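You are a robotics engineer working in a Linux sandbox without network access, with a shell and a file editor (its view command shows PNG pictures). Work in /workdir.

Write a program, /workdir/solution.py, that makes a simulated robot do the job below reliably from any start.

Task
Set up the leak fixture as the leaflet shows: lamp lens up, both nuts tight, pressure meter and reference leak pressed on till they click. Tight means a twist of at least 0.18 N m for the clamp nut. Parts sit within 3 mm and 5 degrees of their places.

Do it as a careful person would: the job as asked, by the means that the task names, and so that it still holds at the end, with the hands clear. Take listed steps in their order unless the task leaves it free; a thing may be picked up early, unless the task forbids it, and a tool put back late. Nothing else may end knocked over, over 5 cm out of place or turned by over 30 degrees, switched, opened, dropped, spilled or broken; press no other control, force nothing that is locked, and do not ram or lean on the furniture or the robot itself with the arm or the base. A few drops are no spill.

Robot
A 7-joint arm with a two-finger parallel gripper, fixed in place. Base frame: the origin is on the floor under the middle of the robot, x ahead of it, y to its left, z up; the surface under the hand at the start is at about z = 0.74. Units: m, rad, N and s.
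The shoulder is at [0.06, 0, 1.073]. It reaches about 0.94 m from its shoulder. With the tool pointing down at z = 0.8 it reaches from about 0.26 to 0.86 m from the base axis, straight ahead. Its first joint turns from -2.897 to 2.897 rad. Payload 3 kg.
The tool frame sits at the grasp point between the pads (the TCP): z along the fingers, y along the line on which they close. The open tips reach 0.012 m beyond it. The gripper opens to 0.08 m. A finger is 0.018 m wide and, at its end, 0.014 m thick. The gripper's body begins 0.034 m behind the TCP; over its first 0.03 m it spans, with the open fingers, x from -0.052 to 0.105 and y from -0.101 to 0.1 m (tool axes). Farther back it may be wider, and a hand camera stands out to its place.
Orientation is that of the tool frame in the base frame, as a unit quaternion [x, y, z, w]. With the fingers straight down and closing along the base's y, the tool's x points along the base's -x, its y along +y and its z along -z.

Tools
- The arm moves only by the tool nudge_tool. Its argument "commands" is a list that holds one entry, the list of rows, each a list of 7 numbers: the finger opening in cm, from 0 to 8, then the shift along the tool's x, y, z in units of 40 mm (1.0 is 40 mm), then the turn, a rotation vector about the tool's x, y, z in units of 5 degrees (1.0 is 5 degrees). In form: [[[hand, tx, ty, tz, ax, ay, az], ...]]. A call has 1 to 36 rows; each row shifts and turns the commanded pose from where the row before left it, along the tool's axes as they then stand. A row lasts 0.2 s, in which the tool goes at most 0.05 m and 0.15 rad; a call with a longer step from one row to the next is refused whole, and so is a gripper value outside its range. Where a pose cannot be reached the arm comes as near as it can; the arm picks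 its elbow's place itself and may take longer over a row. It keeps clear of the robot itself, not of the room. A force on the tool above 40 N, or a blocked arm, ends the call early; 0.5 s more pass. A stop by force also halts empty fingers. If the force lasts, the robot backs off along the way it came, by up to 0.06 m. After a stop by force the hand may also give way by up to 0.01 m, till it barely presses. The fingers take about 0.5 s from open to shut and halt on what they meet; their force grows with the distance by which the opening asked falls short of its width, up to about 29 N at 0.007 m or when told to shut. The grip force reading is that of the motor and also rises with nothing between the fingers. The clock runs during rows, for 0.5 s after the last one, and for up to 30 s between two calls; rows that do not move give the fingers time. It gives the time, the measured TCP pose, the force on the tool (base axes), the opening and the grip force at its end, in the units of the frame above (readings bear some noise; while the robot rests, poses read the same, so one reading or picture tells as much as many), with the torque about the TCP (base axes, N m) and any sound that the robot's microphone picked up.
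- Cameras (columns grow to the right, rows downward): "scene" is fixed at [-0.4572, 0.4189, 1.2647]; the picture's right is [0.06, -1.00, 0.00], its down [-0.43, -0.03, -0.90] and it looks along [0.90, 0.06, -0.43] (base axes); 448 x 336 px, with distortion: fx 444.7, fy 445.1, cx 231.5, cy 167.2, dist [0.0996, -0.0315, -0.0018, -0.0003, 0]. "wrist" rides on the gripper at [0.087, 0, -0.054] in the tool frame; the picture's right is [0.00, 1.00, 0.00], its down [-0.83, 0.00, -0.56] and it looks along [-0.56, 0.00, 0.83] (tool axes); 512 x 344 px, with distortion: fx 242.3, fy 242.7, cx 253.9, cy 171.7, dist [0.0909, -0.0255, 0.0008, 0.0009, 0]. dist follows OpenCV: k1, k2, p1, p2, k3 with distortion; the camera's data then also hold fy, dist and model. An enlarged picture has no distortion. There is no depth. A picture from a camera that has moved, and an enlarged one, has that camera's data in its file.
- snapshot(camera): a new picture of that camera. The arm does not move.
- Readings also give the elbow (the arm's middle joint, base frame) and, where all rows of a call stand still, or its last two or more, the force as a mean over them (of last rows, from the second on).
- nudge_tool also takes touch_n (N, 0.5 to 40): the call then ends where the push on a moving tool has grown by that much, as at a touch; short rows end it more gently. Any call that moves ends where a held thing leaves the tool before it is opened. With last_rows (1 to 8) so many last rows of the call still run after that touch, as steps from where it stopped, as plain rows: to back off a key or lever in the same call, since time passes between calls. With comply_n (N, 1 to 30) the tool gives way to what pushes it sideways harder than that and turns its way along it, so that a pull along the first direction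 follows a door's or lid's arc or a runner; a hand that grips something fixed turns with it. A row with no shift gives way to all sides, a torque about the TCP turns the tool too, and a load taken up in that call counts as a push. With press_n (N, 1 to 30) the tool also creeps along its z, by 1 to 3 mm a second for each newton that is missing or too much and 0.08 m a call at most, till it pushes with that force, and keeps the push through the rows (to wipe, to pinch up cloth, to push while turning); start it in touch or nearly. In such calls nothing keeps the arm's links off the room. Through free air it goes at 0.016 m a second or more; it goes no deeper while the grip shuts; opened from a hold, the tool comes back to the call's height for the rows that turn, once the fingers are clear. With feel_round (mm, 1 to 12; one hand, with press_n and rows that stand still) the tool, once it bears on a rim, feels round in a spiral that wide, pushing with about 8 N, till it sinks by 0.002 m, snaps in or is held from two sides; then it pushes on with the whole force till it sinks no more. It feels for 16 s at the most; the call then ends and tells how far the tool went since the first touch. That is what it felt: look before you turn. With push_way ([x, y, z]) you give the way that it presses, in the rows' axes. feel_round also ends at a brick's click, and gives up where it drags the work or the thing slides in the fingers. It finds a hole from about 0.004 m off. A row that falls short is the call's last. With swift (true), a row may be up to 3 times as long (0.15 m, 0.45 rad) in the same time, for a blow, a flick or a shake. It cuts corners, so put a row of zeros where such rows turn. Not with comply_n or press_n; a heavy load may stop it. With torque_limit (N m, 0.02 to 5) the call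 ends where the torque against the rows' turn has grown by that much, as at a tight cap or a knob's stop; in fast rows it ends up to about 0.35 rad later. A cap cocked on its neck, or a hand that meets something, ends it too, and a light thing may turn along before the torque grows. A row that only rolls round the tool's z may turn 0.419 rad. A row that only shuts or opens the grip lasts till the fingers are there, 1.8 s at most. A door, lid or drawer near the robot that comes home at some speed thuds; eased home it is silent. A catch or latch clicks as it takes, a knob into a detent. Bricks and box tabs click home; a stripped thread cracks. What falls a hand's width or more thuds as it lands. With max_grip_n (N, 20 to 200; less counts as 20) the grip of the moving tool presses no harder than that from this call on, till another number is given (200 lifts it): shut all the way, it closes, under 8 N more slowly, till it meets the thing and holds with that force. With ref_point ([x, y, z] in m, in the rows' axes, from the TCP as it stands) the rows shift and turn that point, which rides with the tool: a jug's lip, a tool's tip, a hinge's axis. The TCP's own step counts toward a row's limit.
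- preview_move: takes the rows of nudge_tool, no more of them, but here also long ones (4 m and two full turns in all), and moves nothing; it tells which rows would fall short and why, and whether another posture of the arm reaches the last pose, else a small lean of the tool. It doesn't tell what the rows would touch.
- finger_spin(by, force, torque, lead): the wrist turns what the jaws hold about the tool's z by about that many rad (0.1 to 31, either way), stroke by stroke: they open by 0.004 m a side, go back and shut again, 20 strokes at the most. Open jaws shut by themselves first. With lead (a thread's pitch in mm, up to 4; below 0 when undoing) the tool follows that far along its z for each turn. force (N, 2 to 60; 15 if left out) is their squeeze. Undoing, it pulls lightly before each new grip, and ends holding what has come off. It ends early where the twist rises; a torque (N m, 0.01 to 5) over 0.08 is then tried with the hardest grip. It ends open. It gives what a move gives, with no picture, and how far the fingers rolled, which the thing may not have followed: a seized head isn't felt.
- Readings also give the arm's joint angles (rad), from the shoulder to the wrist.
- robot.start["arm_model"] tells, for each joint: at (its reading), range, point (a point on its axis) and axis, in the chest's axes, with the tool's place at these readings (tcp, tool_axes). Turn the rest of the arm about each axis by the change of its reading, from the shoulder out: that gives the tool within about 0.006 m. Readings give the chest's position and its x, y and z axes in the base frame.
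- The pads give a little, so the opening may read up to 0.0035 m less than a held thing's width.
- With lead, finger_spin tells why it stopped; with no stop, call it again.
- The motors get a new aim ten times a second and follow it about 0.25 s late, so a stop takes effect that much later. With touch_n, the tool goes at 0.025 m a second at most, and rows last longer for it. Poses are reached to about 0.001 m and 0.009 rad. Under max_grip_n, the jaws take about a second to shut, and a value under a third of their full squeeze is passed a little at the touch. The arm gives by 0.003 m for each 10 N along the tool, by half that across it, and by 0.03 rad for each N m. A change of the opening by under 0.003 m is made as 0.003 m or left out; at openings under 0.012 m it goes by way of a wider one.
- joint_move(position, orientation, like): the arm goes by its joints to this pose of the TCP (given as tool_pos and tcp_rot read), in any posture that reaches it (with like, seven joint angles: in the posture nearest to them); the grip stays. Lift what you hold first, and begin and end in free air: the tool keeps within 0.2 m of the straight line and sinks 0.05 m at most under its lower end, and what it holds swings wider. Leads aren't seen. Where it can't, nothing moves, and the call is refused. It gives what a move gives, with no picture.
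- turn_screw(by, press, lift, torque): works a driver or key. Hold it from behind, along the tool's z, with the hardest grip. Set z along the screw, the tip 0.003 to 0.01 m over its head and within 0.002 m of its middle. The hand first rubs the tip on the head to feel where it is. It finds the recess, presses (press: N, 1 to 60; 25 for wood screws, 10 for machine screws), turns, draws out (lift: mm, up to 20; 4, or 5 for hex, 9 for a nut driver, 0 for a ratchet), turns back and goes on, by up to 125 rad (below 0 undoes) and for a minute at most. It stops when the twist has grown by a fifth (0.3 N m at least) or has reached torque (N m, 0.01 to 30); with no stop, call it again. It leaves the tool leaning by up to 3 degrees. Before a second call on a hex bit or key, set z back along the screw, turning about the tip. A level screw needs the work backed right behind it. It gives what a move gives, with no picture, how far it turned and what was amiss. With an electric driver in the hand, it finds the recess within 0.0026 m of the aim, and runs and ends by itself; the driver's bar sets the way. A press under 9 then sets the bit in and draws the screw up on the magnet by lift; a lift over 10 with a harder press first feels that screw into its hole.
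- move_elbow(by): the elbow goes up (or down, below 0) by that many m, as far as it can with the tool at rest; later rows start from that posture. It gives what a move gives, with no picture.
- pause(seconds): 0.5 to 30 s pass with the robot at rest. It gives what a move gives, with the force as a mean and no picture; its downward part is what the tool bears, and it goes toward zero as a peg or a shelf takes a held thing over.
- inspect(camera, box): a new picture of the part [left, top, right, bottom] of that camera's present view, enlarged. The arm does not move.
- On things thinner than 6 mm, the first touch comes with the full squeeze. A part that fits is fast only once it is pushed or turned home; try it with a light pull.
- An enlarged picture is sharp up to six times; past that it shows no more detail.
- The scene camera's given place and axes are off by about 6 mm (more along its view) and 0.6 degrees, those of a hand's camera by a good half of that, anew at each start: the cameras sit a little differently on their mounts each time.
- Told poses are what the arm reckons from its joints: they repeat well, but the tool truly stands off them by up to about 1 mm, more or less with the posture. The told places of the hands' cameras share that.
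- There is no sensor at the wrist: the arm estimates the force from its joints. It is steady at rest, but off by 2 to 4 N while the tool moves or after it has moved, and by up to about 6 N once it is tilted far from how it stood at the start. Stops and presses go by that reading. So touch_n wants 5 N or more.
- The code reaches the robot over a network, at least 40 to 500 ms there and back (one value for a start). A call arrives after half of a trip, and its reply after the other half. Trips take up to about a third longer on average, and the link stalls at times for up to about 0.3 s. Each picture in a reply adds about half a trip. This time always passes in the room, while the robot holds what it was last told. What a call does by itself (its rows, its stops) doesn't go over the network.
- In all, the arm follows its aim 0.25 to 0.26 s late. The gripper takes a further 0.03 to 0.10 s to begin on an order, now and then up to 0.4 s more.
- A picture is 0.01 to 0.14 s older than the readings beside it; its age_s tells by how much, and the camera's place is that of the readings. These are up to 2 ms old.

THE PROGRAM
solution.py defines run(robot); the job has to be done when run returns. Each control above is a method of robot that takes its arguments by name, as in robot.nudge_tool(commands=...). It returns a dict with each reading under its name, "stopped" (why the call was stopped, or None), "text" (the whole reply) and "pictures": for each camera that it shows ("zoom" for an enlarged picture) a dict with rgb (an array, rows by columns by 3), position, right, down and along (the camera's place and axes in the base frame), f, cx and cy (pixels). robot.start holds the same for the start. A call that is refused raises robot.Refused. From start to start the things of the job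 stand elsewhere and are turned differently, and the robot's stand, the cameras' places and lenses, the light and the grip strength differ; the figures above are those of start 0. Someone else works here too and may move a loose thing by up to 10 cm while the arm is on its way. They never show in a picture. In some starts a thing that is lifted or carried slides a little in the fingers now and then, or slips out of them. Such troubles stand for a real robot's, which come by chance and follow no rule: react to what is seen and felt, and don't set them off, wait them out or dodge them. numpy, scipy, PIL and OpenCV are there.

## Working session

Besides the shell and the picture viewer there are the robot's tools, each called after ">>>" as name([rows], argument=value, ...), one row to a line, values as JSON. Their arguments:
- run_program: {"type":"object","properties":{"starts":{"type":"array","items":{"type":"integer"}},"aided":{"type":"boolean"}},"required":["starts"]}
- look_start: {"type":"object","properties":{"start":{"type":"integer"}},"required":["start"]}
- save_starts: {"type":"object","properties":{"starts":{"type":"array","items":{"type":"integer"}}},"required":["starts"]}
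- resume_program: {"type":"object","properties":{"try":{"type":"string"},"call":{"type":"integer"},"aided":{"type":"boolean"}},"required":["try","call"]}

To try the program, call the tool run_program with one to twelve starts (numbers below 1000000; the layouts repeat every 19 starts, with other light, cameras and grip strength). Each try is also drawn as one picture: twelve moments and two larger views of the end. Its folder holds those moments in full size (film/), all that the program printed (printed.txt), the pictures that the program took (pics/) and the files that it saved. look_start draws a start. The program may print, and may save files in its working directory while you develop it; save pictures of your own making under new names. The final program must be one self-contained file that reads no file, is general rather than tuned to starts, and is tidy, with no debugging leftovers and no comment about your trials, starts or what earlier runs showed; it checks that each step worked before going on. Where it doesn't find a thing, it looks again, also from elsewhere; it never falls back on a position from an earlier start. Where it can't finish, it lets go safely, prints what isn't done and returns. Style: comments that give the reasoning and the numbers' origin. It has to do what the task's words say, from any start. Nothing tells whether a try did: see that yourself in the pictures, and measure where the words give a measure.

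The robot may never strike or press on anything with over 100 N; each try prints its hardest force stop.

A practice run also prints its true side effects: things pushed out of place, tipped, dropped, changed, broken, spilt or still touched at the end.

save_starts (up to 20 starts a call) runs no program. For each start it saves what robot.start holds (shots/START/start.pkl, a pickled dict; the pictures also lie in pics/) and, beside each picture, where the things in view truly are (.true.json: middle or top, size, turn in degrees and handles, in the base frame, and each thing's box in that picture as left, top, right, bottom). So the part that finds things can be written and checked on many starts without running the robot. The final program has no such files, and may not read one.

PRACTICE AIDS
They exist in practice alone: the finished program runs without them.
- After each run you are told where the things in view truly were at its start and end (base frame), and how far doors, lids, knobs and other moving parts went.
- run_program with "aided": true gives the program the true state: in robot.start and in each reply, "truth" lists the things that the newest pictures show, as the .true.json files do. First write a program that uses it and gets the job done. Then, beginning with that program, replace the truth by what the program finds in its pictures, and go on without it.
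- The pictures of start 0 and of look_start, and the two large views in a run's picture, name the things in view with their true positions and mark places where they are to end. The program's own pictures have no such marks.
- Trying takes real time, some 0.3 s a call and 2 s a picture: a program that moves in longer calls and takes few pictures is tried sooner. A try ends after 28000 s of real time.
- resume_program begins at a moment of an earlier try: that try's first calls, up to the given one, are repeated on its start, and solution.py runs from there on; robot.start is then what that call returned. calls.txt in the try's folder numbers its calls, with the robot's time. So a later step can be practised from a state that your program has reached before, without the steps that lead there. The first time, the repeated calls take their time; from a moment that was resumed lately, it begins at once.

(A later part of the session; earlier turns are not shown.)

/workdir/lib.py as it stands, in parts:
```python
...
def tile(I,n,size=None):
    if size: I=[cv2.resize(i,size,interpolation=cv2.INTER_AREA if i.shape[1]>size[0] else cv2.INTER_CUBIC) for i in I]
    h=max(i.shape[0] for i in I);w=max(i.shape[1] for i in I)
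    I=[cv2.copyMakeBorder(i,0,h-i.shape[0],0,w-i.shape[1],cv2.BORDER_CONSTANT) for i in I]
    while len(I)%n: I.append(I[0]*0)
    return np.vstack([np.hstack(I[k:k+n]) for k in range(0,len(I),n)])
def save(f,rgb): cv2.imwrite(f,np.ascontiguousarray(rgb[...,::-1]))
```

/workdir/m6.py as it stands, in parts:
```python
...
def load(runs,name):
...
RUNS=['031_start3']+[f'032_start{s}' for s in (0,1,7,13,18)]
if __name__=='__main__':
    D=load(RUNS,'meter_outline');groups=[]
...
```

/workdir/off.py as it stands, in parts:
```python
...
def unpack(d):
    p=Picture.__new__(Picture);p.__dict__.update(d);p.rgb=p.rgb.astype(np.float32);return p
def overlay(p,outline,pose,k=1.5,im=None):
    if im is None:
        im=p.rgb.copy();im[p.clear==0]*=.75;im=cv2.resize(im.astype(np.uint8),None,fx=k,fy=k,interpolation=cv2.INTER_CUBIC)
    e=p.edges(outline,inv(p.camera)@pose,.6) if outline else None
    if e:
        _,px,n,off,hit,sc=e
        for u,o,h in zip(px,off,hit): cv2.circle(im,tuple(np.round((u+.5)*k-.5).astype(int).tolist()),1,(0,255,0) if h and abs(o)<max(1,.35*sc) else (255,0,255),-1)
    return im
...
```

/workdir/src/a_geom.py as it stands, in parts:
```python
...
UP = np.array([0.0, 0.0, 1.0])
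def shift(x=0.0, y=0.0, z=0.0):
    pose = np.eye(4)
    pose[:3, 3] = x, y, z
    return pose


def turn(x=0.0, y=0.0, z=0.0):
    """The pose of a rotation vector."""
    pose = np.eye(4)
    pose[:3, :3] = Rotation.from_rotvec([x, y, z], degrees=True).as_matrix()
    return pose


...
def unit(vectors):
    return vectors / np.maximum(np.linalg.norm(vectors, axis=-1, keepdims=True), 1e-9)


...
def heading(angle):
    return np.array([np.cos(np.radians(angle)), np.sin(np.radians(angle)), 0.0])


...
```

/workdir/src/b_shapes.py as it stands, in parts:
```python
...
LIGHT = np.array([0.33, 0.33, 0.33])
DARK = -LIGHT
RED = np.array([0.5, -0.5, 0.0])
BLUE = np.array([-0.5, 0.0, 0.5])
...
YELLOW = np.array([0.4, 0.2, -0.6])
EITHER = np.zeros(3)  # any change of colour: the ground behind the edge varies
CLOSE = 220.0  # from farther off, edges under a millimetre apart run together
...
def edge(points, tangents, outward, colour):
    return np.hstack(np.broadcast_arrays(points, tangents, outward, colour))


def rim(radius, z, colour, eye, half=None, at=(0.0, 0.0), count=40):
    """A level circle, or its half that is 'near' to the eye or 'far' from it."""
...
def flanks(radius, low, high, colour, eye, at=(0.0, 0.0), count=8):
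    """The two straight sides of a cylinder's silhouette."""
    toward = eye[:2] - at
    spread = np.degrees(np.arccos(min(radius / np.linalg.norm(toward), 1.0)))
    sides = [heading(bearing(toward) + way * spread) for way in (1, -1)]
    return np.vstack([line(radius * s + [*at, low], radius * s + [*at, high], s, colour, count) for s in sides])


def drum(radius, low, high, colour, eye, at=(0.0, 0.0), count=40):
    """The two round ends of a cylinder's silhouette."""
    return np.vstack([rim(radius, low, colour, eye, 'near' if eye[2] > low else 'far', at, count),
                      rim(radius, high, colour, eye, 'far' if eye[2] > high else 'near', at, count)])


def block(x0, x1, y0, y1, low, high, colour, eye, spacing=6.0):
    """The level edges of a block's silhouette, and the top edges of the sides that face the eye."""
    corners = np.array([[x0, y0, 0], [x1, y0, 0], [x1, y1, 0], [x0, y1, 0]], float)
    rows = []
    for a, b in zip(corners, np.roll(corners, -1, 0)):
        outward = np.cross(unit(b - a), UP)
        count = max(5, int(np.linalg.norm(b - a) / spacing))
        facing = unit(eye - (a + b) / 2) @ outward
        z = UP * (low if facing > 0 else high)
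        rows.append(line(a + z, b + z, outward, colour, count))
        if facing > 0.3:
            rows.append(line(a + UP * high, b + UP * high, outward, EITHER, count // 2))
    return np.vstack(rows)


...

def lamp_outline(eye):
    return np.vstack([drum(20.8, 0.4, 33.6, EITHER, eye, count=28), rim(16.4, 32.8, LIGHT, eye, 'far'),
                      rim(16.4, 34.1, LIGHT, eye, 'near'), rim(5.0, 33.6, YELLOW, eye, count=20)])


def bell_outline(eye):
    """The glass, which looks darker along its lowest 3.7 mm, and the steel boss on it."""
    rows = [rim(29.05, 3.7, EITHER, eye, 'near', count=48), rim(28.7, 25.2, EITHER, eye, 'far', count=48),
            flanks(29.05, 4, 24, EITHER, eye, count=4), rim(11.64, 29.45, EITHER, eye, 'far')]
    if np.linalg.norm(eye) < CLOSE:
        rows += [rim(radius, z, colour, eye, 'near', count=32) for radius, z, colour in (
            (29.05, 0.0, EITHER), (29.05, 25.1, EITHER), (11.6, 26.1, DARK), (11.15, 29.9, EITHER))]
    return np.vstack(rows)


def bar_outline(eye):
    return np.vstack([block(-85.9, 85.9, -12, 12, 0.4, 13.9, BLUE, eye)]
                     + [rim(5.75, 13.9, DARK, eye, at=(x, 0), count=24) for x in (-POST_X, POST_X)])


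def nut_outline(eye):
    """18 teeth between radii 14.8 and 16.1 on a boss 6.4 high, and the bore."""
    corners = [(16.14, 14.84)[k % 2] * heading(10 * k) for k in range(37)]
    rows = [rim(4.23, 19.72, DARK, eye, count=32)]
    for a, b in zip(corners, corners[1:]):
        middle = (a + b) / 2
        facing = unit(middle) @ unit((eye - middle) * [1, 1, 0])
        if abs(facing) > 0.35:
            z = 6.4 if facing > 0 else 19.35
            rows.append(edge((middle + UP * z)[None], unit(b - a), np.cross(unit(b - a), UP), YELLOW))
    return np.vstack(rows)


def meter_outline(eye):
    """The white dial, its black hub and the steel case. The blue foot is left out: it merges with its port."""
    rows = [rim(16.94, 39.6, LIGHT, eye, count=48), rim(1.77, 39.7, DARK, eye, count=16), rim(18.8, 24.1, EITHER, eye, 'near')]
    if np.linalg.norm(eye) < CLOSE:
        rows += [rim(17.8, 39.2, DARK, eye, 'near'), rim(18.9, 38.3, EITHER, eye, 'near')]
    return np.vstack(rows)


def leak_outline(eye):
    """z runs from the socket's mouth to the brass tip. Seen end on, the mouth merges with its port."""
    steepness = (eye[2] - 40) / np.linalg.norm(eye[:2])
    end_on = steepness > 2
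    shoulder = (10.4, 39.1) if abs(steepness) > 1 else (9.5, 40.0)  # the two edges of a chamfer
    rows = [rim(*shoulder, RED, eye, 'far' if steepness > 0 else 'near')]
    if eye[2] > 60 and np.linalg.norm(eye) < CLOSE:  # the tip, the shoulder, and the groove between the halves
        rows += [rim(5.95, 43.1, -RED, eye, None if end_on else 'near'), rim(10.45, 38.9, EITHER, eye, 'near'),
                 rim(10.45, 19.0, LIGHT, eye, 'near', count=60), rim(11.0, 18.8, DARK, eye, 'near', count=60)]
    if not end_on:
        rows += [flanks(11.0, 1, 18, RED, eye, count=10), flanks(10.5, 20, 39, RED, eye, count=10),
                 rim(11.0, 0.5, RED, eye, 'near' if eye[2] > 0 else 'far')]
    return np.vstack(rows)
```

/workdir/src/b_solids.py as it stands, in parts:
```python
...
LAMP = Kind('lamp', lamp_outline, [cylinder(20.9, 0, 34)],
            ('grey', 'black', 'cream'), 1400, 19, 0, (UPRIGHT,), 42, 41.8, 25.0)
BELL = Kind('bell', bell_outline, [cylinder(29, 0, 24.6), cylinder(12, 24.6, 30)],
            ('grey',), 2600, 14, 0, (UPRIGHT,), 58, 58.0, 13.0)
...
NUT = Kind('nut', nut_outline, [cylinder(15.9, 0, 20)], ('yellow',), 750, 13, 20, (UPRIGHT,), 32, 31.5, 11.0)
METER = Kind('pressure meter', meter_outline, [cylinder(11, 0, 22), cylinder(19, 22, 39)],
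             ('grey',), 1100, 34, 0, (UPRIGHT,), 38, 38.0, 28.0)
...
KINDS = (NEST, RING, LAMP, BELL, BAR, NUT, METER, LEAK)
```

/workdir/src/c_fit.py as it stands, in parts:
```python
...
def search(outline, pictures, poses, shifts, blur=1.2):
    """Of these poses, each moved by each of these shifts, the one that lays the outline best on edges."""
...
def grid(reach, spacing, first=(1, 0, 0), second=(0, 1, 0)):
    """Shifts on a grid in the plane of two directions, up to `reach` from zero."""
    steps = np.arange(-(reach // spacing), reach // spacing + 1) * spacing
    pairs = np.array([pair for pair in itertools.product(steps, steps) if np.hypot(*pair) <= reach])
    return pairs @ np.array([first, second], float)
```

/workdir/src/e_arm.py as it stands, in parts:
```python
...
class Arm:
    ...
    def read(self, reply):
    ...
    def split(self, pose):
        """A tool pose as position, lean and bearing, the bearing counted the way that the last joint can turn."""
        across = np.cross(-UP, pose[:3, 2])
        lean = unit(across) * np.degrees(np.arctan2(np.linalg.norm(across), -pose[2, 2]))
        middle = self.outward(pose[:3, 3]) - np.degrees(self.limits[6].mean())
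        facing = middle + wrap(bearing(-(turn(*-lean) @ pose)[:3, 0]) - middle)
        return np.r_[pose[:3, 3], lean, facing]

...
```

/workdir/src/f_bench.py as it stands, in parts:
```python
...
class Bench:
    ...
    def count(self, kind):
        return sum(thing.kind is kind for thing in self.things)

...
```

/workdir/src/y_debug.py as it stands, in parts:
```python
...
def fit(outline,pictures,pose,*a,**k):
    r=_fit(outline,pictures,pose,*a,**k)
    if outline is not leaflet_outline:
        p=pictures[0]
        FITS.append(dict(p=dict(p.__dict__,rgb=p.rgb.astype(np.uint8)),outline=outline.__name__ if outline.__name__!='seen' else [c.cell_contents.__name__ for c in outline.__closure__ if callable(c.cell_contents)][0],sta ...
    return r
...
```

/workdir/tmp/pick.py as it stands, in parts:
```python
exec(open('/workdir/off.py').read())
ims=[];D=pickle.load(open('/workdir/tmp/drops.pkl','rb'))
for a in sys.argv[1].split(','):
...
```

View /workdir/tmp/a.png

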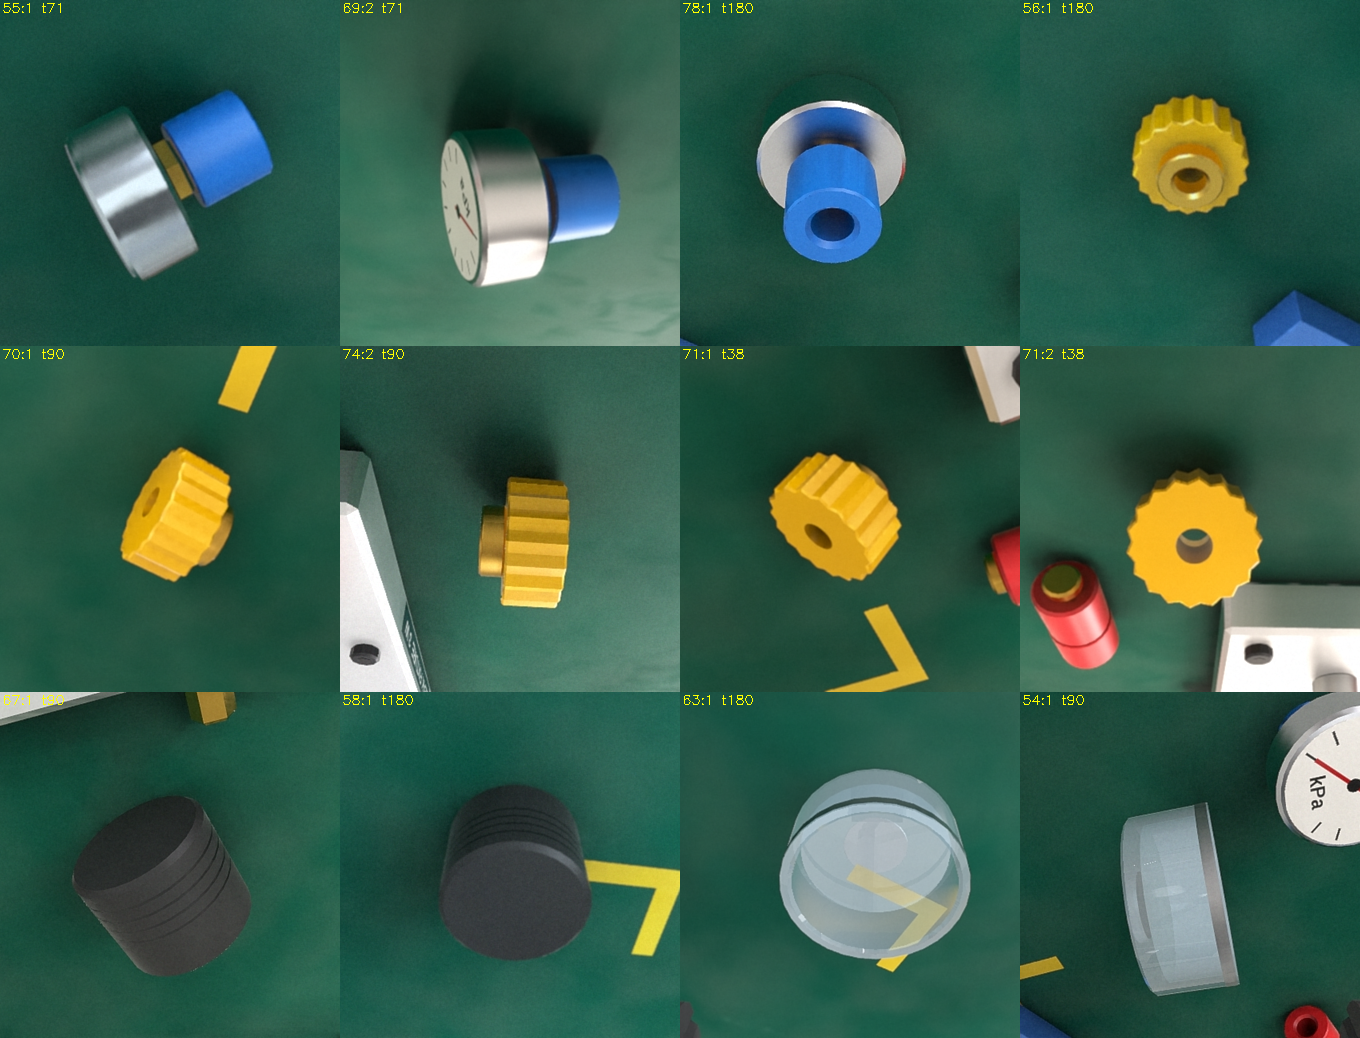

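```bash
cd /workdir && cat > tmp/ed.py <<'E'
def sub(f,a,b,n=1):
    f='/workdir/src/'+f;s=open(f).read(); assert s.count(a)>=1,(f,a); assert n!=1 or s.count(a)==1,(f,a,s.count(a)); open(f,'w').write(s.replace(a,b))
def redo(f,start,end,new):
    f='/workdir/src/'+f;s=open(f).read();assert s.count(start)==1,(start,s.count(start));i=s.index(start);j=s.index(end,i+len(start)) if end else len(s);open(f,'w').write(s[:i]+new+s[j:])
E
python3 - <<'E'
exec(open('/workdir/tmp/ed.py').read())
sub('b_shapes.py','''def block(x0,''','''def past(rows, eye, radius, *levels):
    """Those of some edges that the eye sees past level discs round the axis."""
    way = (np.array(levels)[:, None] - rows[:, 2]) / (eye[2] - rows[:, 2] + 1e-9)
    crossing = rows[:, :2] + way[..., None] * (eye[:2] - rows[:, :2])
    return rows[~((way > 0) & (way < 1) & (np.linalg.norm(crossing, axis=-1) < radius)).any(0)]


def steepness(eye, z):
    """How steeply the eye looks down on a level: 0 from the side, below 0 from underneath."""
    return (eye[2] - z) / np.linalg.norm(eye[:2])


def block(x0,''')
redo('b_shapes.py','def lamp_outline','def bar_outline','''def lamp_outline(eye):
    """The black body, and the lens with its yellow chip."""
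    rows = [drum(20.8, 0.4, 33.6, EITHER, eye, count=28)]
    if steepness(eye, 34) > 0.05:
        rows += [rim(16.4, 32.8, LIGHT, eye, 'far'), rim(16.4, 34.1, LIGHT, eye, 'near'), rim(5.0, 33.6, YELLOW, eye, count=20)]
    if -2 < steepness(eye, 34) < 0.5:
        rows.append(flanks(21.0, 1, 33, EITHER, eye))
    if steepness(eye, 0) < -0.1:
        rows.append(rim(20.0, 0.0, EITHER, eye, 'near'))
    return np.vstack(rows)


def bell_outline(eye):
    """The glass, which looks darker along its lowest 3.7 mm, and the steel boss on it."""
    rows = [rim(29.05, 3.7, EITHER, eye, 'near', count=48), flanks(29.05, 4, 24, EITHER, eye, count=4)]
    if eye[2] < 30:
        rows += [drum(28.9, 0.1, 25.2, EITHER, eye, count=48), rim(29.05, 0.0, EITHER, eye, 'near', count=32)]
        return np.vstack(rows + [rim(26.0, 0.0, EITHER, eye, count=48)] * (steepness(eye, 0) < -0.3))
    rows += [rim(28.7, 25.2, EITHER, eye, 'far', count=48), rim(11.64, 29.45, EITHER, eye, 'far')]
    if np.linalg.norm(eye) < CLOSE:
        rows += [rim(radius, z, colour, eye, 'near', count=32) for radius, z, colour in (
            (29.05, 0.0, EITHER), (29.05, 25.1, EITHER), (11.6, 26.1, DARK), (11.15, 29.9, EITHER))]
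    return np.vstack(rows)


''')
redo('b_shapes.py','def nut_outline','def leak_outline','''def nut_outline(eye):
    """18 teeth between radii 14.8 and 16.1 on a brass boss 6.4 high, and the bore."""
    corners = np.array([(16.14, 14.84)[k % 2] * heading(10 * k) for k in range(37)])
    middles, tangents = (corners[1:] + corners[:-1]) / 2, unit(np.diff(corners, axis=0))
    facing = np.sum(unit(middles) * unit((eye - middles) * [1, 1, 0]), 1)
    rows = [edge(middles + z * UP, tangents, np.cross(tangents, UP), YELLOW)[side * np.sign(eye[2] - z) * facing > 0.35]
            for z, side in ((6.4, 1), (19.35, -1))]
    if steepness(eye, 20) > 0.1:
        rows.append(rim(4.23, 19.72, DARK, eye, count=32))
    if -1 < steepness(eye, 20) < 0.5:
        rows += [flanks(16.0, 6.4, 19.35, YELLOW, eye, count=5),
                 past(np.vstack([flanks(9.0, 0.5, 6, EITHER, eye, count=3), rim(8.9, 0.4, EITHER, eye, 'near', count=28)]),
                      eye, 16.0, 6.4)]
    if steepness(eye, 0) < -0.1:
        rows = [past(np.vstack(rows), eye, 9.3, 0.0, 3.0), rim(8.9, 0.4, EITHER, eye, 'far', count=28),
                rim(4.23, 0.8, DARK, eye, count=24)]
    return np.vstack(rows)


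def meter_outline(eye):
    """The white dial, its black hub and the steel case; from the side and from underneath also the blue foot."""
    rows = [rim(18.8, 24.1, EITHER, eye, 'near')]
    if steepness(eye, 40) > 0.15:
        rows += [rim(16.94, 39.6, LIGHT, eye, count=48), rim(1.77, 39.7, DARK, eye, count=16)]
        if np.linalg.norm(eye) < CLOSE:
            rows += [rim(17.8, 39.2, DARK, eye, 'near'), rim(18.9, 38.3, EITHER, eye, 'near')]
    elif steepness(eye, 40) > -0.7:  # more steeply, the case's side only mirrors the mat
        rows.append(rim(18.9, 38.3, EITHER, eye, 'near'))
    if steepness(eye, 40) < 0.5:
        foot = np.vstack([drum(11.0, 0.5, 18.5, BLUE, eye, count=28), flanks(11.0, 1, 18, BLUE, eye)])
        rows += [past(past(foot, eye, 19.0, 24.0), eye, 8.0, 19.0, 22.0), flanks(19.0, 24.5, 38, EITHER, eye, count=3)]
    if steepness(eye, 0) < -0.2:
        rows += [past(rim(18.8, 24.1, EITHER, eye, 'far'), eye, 11.3, 0.0, 6.0, 12.0, 18.0), rim(4.7, 1.0, DARK, eye, count=20)]
    return np.vstack(rows)


''')
sub('b_shapes.py','''    steepness = (eye[2] - 40) / np.linalg.norm(eye[:2])
    end_on = steepness > 2
    shoulder = (10.4, 39.1) if abs(steepness) > 1 else (9.5, 40.0)  # the two edges of a chamfer
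    rows = [rim(*shoulder, RED, eye, 'far' if steepness > 0 else 'near')]''','''    end_on = steepness(eye, 40) > 2
    shoulder = (10.4, 39.1) if abs(steepness(eye, 40)) > 1 else (9.5, 40.0)  # the two edges of a chamfer
    rows = [rim(*shoulder, RED, eye, 'far' if eye[2] > 40 else 'near')]''')
E
cat > tmp/tumb.py <<'E'
exec(open('/workdir/off.py').read())
D=pickle.load(open('/workdir/tmp/drops.pkl','rb'))
K={k.name:k for k in KINDS}
def toppled(tilt,middle,height): return shift(z=height)@turn(y=tilt)@shift(z=-middle)
R={NUT:{38:toppled(38,10,13),90:toppled(90,10,16),180:toppled(180,10,10)},METER:{71:toppled(71,19.5,16.6),180:toppled(180,19.5,19.5)},LAMP:{90:toppled(90,17,21),180:toppled(180,17,17)},BELL:{90:toppled(90,15,29),180:toppled(180,15,11)}}
def true_fit(d,j):
    kind=K[d['kind']];t=d['truth'];p=unpack(d['pics'][j]);c=np.r_[1000*np.array(t['centre'][:2]),d['table']]
    rest=R[kind][t['tilt']]
    yaws=np.arange(0,360,10) if t['tilt']<180 else np.arange(0,20,4) if kind is NUT else [0]
    spins=(0,7,14) if kind is NUT and t['tilt']<180 else (0,)
    pose=search(kind.outline,[p],[shift(*c)@turn(z=y)@rest@turn(z=s) for y in yaws for s in spins],grid(8,2.))
    pose,score=fit(kind.outline,[p],pose,[3,3,3,3,3,5],2.,pose@shift(z=10))
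    return kind,p,pose,score
if __name__=='__main__':
    ims=[]
    for k,d in enumerate(D):
        if d['kind'] in sys.argv[1].split(',') and d['truth']['tilt'] in R[K[d['kind']]]:
            for j in range(len(d['pics'])):
                kind,p,pose,score=true_fit(d,j);print(f'{k}:{j} t{d["truth"]["tilt"]} {score:.2f}',end=' | ')
                if len(sys.argv)>2 and f'{k}:{j}' in sys.argv[2].split(','):
                    im=overlay(p,kind.outline,pose,1.2)[40:380,137:477].copy();cv2.putText(im,f'{k}:{j} {score:.2f}',(2,12),0,.45,(255,255,0),1);ims.append(im)
    if ims: save('/workdir/tmp/a.png',tile(ims,4))
E
python3 tmp/tumb.py "pressure meter,nut,lamp,bell" 55:1,69:2,78:1,56:1,70:1,74:2,71:1,64:1,67:1,58:1,63:1,54:1
```

```text
Traceback (most recent call last):
  File "/workdir/tmp/tumb.py", line 19, in <module>
    kind,p,pose,score=true_fit(d,j);print(f'{k}:{j} t{d["truth"]["tilt"]} {score:.2f}',end=' | ')
                      ~~~~~~~~^^^^^
  File "/workdir/tmp/tumb.py", line 11, in true_fit
    pose=search(kind.outline,[p],[shift(*c)@turn(z=y)@rest@turn(z=s) for y in yaws for s in spins],grid(8,2.))
  File "<string>", line 165, in search
  File "<string>", line 150, in bell_outline
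TypeError: can't multiply sequence by non-int of type 'numpy.bool'
```

View /workdir/tmp/a.png

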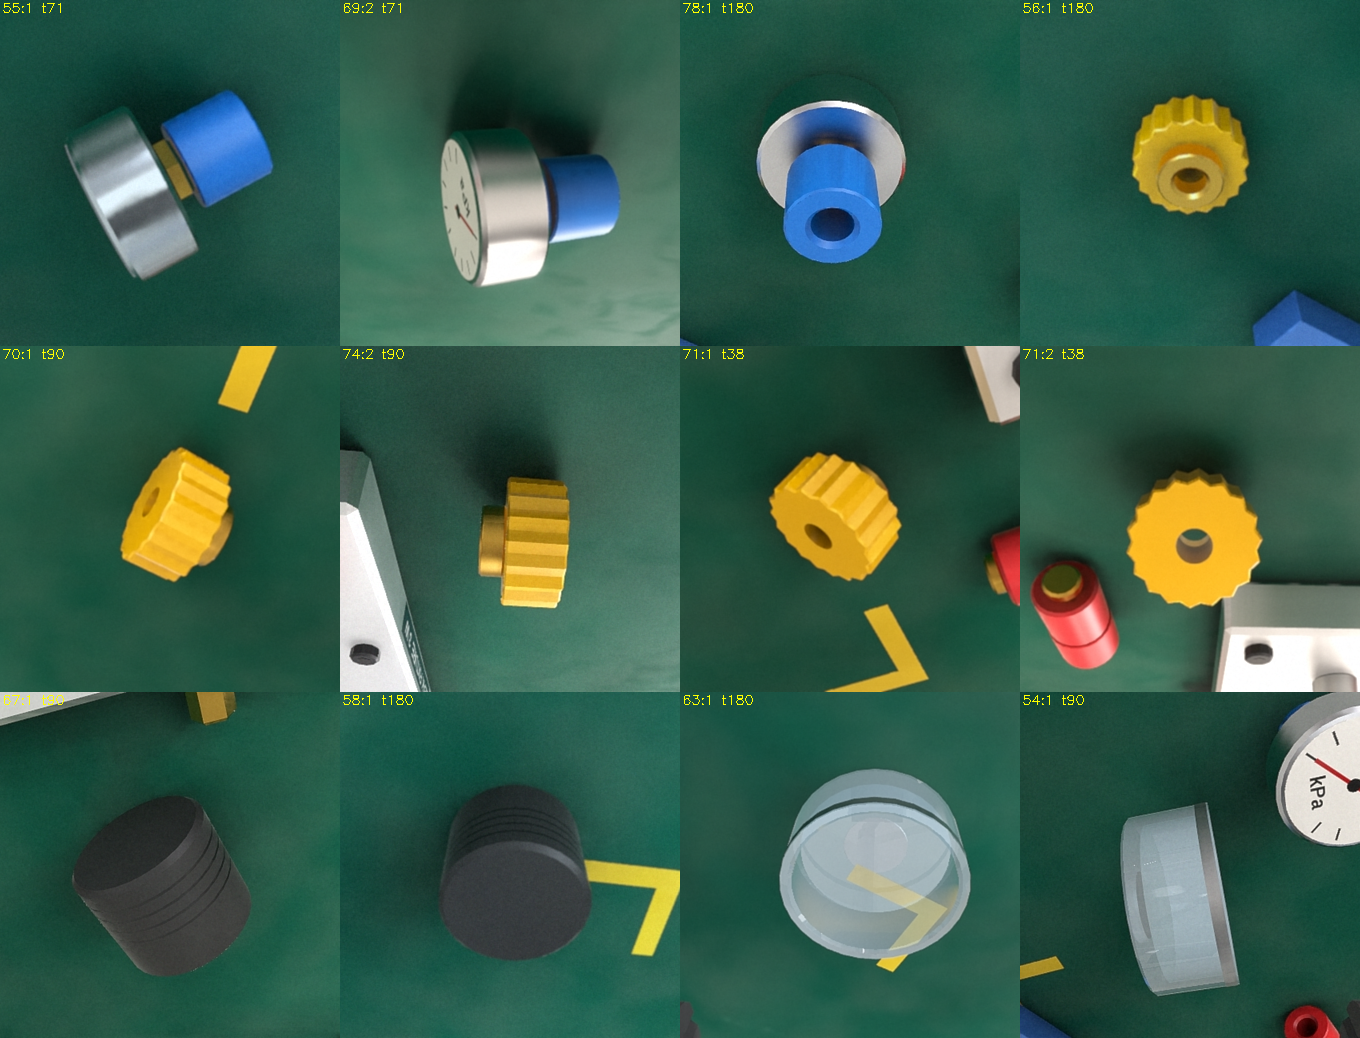

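```bash
cd /workdir && ls && wc -l src/*.py && cat src/b_shapes.py
```

```text
__pycache__
build.sh
lib.py
m1.py
m2.py
m3.py
m4.py
m5.py
m6.py
off.py
pics
runs
shots
show.py
solution.py
src
src_old1
src_old2
src_old3
start0
t1.py
t2.py
t3.py
t4.py
tmp
    72 src/a_geom.py
   210 src/b_shapes.py
   144 src/b_solids.py
   183 src/c_fit.py
   112 src/d_find.py
   235 src/e_arm.py
   263 src/f_bench.py
   202 src/g_plan.py
   296 src/h_job.py
    52 src/h_run.py
    73 src/y_debug.py
    26 src/z_cal.py
    33 src/z_cal2.py
     6 src/z_dev.py
    54 src/z_drop.py
     5 src/z_full.py
    30 src/z_survey.py
    12 src/z_t.py
  2008 total


# ---------------------------------------------------------------------------
# Outlines. Each thing is described by the edges that a camera at `eye` (in the
# thing's own frame, z up from its foot) sees of it. An edge is a table with one
# row per point: place, tangent, outward direction, and the mix of red, green
# and blue that falls off outward across it. All sizes are measured on enlarged
# pictures from the calibrated hand camera, to about 0.2 mm.
# ---------------------------------------------------------------------------

LIGHT = np.array([0.33, 0.33, 0.33])
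DARK = -LIGHT
RED = np.array([0.5, -0.5, 0.0])
BLUE = np.array([-0.5, 0.0, 0.5])
ORANGE = np.array([0.6, -0.3, -0.3])
YELLOW = np.array([0.4, 0.2, -0.6])
EITHER = np.zeros(3)  # any change of colour: the ground behind the edge varies
CLOSE = 220.0  # from farther off, edges under a millimetre apart run together

POST_X, STUD_TOP, BAR_SEAT = 70.0, 112.3, 80.6
PLATE_TOP, DOWEL_TOP = 20.0, 37.6
PORT_X, PORT_Y, PORT_TOP, NIPPLE_TOP = 80.0, -52.0, 28.0, 42.0
NEST_DECK, NEST_TOP, NEST_FLOOR = 25.4, 37.0, 14.0
RING_HEIGHT, REST_HEIGHT = 4.6, 13.4


def edge(points, tangents, outward, colour):
    return np.hstack(np.broadcast_arrays(points, tangents, outward, colour))


def rim(radius, z, colour, eye, half=None, at=(0.0, 0.0), count=40):
    """A level circle, or its half that is 'near' to the eye or 'far' from it."""
    angles = np.linspace(0, 2 * np.pi, count, endpoint=False)
    outward = np.stack([np.cos(angles), np.sin(angles), 0 * angles], 1)
    points = radius * outward + [*at, z]
    rows = edge(points, np.cross(UP, outward), outward, colour)
    if half is None:
        return rows
    facing = np.sum(outward * unit((eye - points) * [1, 1, 0]), 1)
    return rows[facing > 0.15 if half == 'near' else facing < -0.15]


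def line(a, b, outward, colour, count):
    a, b = np.array(a, float), np.array(b, float)
    return edge(a + np.linspace(0.07, 0.93, count)[:, None] * (b - a), unit(b - a), outward, colour)


def flanks(radius, low, high, colour, eye, at=(0.0, 0.0), count=8):
    """The two straight sides of a cylinder's silhouette."""
    toward = eye[:2] - at
    spread = np.degrees(np.arccos(min(radius / np.linalg.norm(toward), 1.0)))
    sides = [heading(bearing(toward) + way * spread) for way in (1, -1)]
    return np.vstack([line(radius * s + [*at, low], radius * s + [*at, high], s, colour, count) for s in sides])


def drum(radius, low, high, colour, eye, at=(0.0, 0.0), count=40):
    """The two round ends of a cylinder's silhouette."""
    return np.vstack([rim(radius, low, colour, eye, 'near' if eye[2] > low else 'far', at, count),
                      rim(radius, high, colour, eye, 'far' if eye[2] > high else 'near', at, count)])


def past(rows, eye, radius, *levels):
    """Those of some edges that the eye sees past level discs round the axis."""
    way = (np.array(levels)[:, None] - rows[:, 2]) / (eye[2] - rows[:, 2] + 1e-9)
    crossing = rows[:, :2] + way[..., None] * (eye[:2] - rows[:, :2])
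    return rows[~((way > 0) & (way < 1) & (np.linalg.norm(crossing, axis=-1) < radius)).any(0)]


def steepness(eye, z):
    """How steeply the eye looks down on a level: 0 from the side, below 0 from underneath."""
    return (eye[2] - z) / np.linalg.norm(eye[:2])


def block(x0, x1, y0, y1, low, high, colour, eye, spacing=6.0):
    """The level edges of a block's silhouette, and the top edges of the sides that face the eye."""
    corners = np.array([[x0, y0, 0], [x1, y0, 0], [x1, y1, 0], [x0, y1, 0]], float)
    rows = []
    for a, b in zip(corners, np.roll(corners, -1, 0)):
        outward = np.cross(unit(b - a), UP)
        count = max(5, int(np.linalg.norm(b - a) / spacing))
        facing = unit(eye - (a + b) / 2) @ outward
        z = UP * (low if facing > 0 else high)
        rows.append(line(a + z, b + z, outward, colour, count))
        if facing > 0.3:
            rows.append(line(a + UP * high, b + UP * high, outward, EITHER, count // 2))
    return np.vstack(rows)


def finger_outline(opening):
    """In the tool frame: the crisp edges of the pale fingers and their dark pads, from the pads' faces."""
    edges = (((8.22, 9.42, 12.0), (8.37, 9.37, -4.2), (0, -1, 0), LIGHT),
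             ((8.2, 14.32, 10.5), (8.46, 14.32, -4.8), (0, 1, 0), LIGHT),
             ((8.9, 7.99, -5.21), (-9.35, 7.97, -5.21), (0, -1, 0), LIGHT),
             ((8.57, 15.18, -4.61), (9.9, 25.04, -21.51), (0, 1, 0), LIGHT),
             ((-9.44, 7.75, -4.93), (-10.32, 13.04, -13.95), (0, -1, 0), LIGHT),
             ((6.5, 10.1, 12.03), (6.26, 13.59, 12.21), (0, 0, 1), LIGHT),
             ((-8.01, 2.0, -5.3), (-8.23, 8.0, -5.35), (-1, 0, 0), DARK))
    rows = np.vstack([line(a, b, outward, colour, 14) for a, b, outward, colour in edges])
    rows[:, 1] += opening / 2
    return np.vstack([rows, rows * ([1, -1, 1] * 3 + [1, 1, 1])])


def fixture_outline(eye):
    """Origin under the centre hole, x from the blue port to the red one, y toward the leaflet."""
    rows = [rim(2.85, PLATE_TOP, DARK, eye, count=12)]
    for side, colour in ((1, RED), (-1, BLUE)):
        rows += [drum(4.7, 20.6, 23.6, DARK, eye, at, 20) for at in ((side * 38, -66), (side * 100, 34))]
        rows.append(drum(10.63, 20.8, 27.35, colour, eye, (side * PORT_X, PORT_Y), 28))
    for a, b, outward in (((110, -77.7), (110, 44.1), (1, 0, 0)), ((-110, -77.7), (-110, 44.1), (-1, 0, 0)),
                          ((-110, -77.7), (110, -77.7), (0, -1, 0)), ((-110, 44.1), (110, 44.1), (0, 1, 0))):
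        if (eye - [*a, 0]) @ outward < 0:  # only the far edges stand clean against the mat
            rows.append(line([*a, PLATE_TOP], [*b, PLATE_TOP], outward, LIGHT, 14))
    return np.vstack(rows)


def leaflet_outline(eye):
    """The foot of the leaflet and the lowest part of its sides; z runs up the sheet."""
    return np.vstack([line((-210, 0, 0), (210, 0, 0), (0, 0, -1), LIGHT, 24)]
                     + [line((x, 0, 0), (x, 0, 80), (x / 210, 0, 0), LIGHT, 10) for x in (-210, 210)])


def nest_outline(eye):
    return np.vstack([block(-44, 44, -29, 29, 0.5, NEST_DECK, EITHER, eye), rim(21.9, 35.5, DARK, eye)]
                     + [rim(3.6, NEST_DECK, DARK, eye, at=(x, 0), count=16) for x in (-35, 35)])


def ring_outline(eye):
    return np.vstack([drum(29.4, 0.3, RING_HEIGHT, ORANGE, eye, count=48),
                      rim(25.4, RING_HEIGHT, -ORANGE, eye, 'near', count=48),
                      rim(25.4, 0.3, -ORANGE, eye, 'far', count=48)])


def lamp_outline(eye):
    """The black body, and the lens with its yellow chip."""
    rows = [drum(20.8, 0.4, 33.6, EITHER, eye, count=28)]
    if steepness(eye, 34) > 0.05:
        rows += [rim(16.4, 32.8, LIGHT, eye, 'far'), rim(16.4, 34.1, LIGHT, eye, 'near'), rim(5.0, 33.6, YELLOW, eye, count=20)]
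    if -2 < steepness(eye, 34) < 0.5:
        rows.append(flanks(21.0, 1, 33, EITHER, eye))
    if steepness(eye, 0) < -0.1:
        rows.append(rim(20.0, 0.0, EITHER, eye, 'near'))
    return np.vstack(rows)


def bell_outline(eye):
    """The glass, which looks darker along its lowest 3.7 mm, and the steel boss on it."""
    rows = [rim(29.05, 3.7, EITHER, eye, 'near', count=48), flanks(29.05, 4, 24, EITHER, eye, count=4)]
    if eye[2] < 30:
        rows += [drum(28.9, 0.1, 25.2, EITHER, eye, count=48), rim(29.05, 0.0, EITHER, eye, 'near', count=32)]
        return np.vstack(rows + [rim(26.0, 0.0, EITHER, eye, count=48)] * (steepness(eye, 0) < -0.3))
    rows += [rim(28.7, 25.2, EITHER, eye, 'far', count=48), rim(11.64, 29.45, EITHER, eye, 'far')]
    if np.linalg.norm(eye) < CLOSE:
        rows += [rim(radius, z, colour, eye, 'near', count=32) for radius, z, colour in (
            (29.05, 0.0, EITHER), (29.05, 25.1, EITHER), (11.6, 26.1, DARK), (11.15, 29.9, EITHER))]
    return np.vstack(rows)


def bar_outline(eye):
    return np.vstack([block(-85.9, 85.9, -12, 12, 0.4, 13.9, BLUE, eye)]
                     + [rim(5.75, 13.9, DARK, eye, at=(x, 0), count=24) for x in (-POST_X, POST_X)])


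def nut_outline(eye):
    """18 teeth between radii 14.8 and 16.1 on a brass boss 6.4 high, and the bore."""
    corners = np.array([(16.14, 14.84)[k % 2] * heading(10 * k) for k in range(37)])
    middles, tangents = (corners[1:] + corners[:-1]) / 2, unit(np.diff(corners, axis=0))
    facing = np.sum(unit(middles) * unit((eye - middles) * [1, 1, 0]), 1)
    rows = [edge(middles + z * UP, tangents, np.cross(tangents, UP), YELLOW)[side * np.sign(eye[2] - z) * facing > 0.35]
            for z, side in ((6.4, 1), (19.35, -1))]
    if steepness(eye, 20) > 0.1:
        rows.append(rim(4.23, 19.72, DARK, eye, count=32))
    if -1 < steepness(eye, 20) < 0.5:
        rows += [flanks(16.0, 6.4, 19.35, YELLOW, eye, count=5),
                 past(np.vstack([flanks(9.0, 0.5, 6, EITHER, eye, count=3), rim(8.9, 0.4, EITHER, eye, 'near', count=28)]),
                      eye, 16.0, 6.4)]
    if steepness(eye, 0) < -0.1:
        rows = [past(np.vstack(rows), eye, 9.3, 0.0, 3.0), rim(8.9, 0.4, EITHER, eye, 'far', count=28),
                rim(4.23, 0.8, DARK, eye, count=24)]
    return np.vstack(rows)


def meter_outline(eye):
    """The white dial, its black hub and the steel case; from the side and from underneath also the blue foot."""
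    rows = [rim(18.8, 24.1, EITHER, eye, 'near')]
    if steepness(eye, 40) > 0.15:
        rows += [rim(16.94, 39.6, LIGHT, eye, count=48), rim(1.77, 39.7, DARK, eye, count=16)]
        if np.linalg.norm(eye) < CLOSE:
            rows += [rim(17.8, 39.2, DARK, eye, 'near'), rim(18.9, 38.3, EITHER, eye, 'near')]
    elif steepness(eye, 40) > -0.7:  # more steeply, the case's side only mirrors the mat
        rows.append(rim(18.9, 38.3, EITHER, eye, 'near'))
    if steepness(eye, 40) < 0.5:
        foot = np.vstack([drum(11.0, 0.5, 18.5, BLUE, eye, count=28), flanks(11.0, 1, 18, BLUE, eye)])
        rows += [past(past(foot, eye, 19.0, 24.0), eye, 8.0, 19.0, 22.0), flanks(19.0, 24.5, 38, EITHER, eye, count=3)]
    if steepness(eye, 0) < -0.2:
        rows += [past(rim(18.8, 24.1, EITHER, eye, 'far'), eye, 11.3, 0.0, 6.0, 12.0, 18.0), rim(4.7, 1.0, DARK, eye, count=20)]
    return np.vstack(rows)


def leak_outline(eye):
    """z runs from the socket's mouth to the brass tip. Seen end on, the mouth merges with its port."""
    end_on = steepness(eye, 40) > 2
    shoulder = (10.4, 39.1) if abs(steepness(eye, 40)) > 1 else (9.5, 40.0)  # the two edges of a chamfer
    rows = [rim(*shoulder, RED, eye, 'far' if eye[2] > 40 else 'near')]
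    if eye[2] > 60 and np.linalg.norm(eye) < CLOSE:  # the tip, the shoulder, and the groove between the halves
        rows += [rim(5.95, 43.1, -RED, eye, None if end_on else 'near'), rim(10.45, 38.9, EITHER, eye, 'near'),
                 rim(10.45, 19.0, LIGHT, eye, 'near', count=60), rim(11.0, 18.8, DARK, eye, 'near', count=60)]
    if not end_on:
        rows += [flanks(11.0, 1, 18, RED, eye, count=10), flanks(10.5, 20, 39, RED, eye, count=10),
                 rim(11.0, 0.5, RED, eye, 'near' if eye[2] > 0 else 'far')]
    return np.vstack(rows)
```

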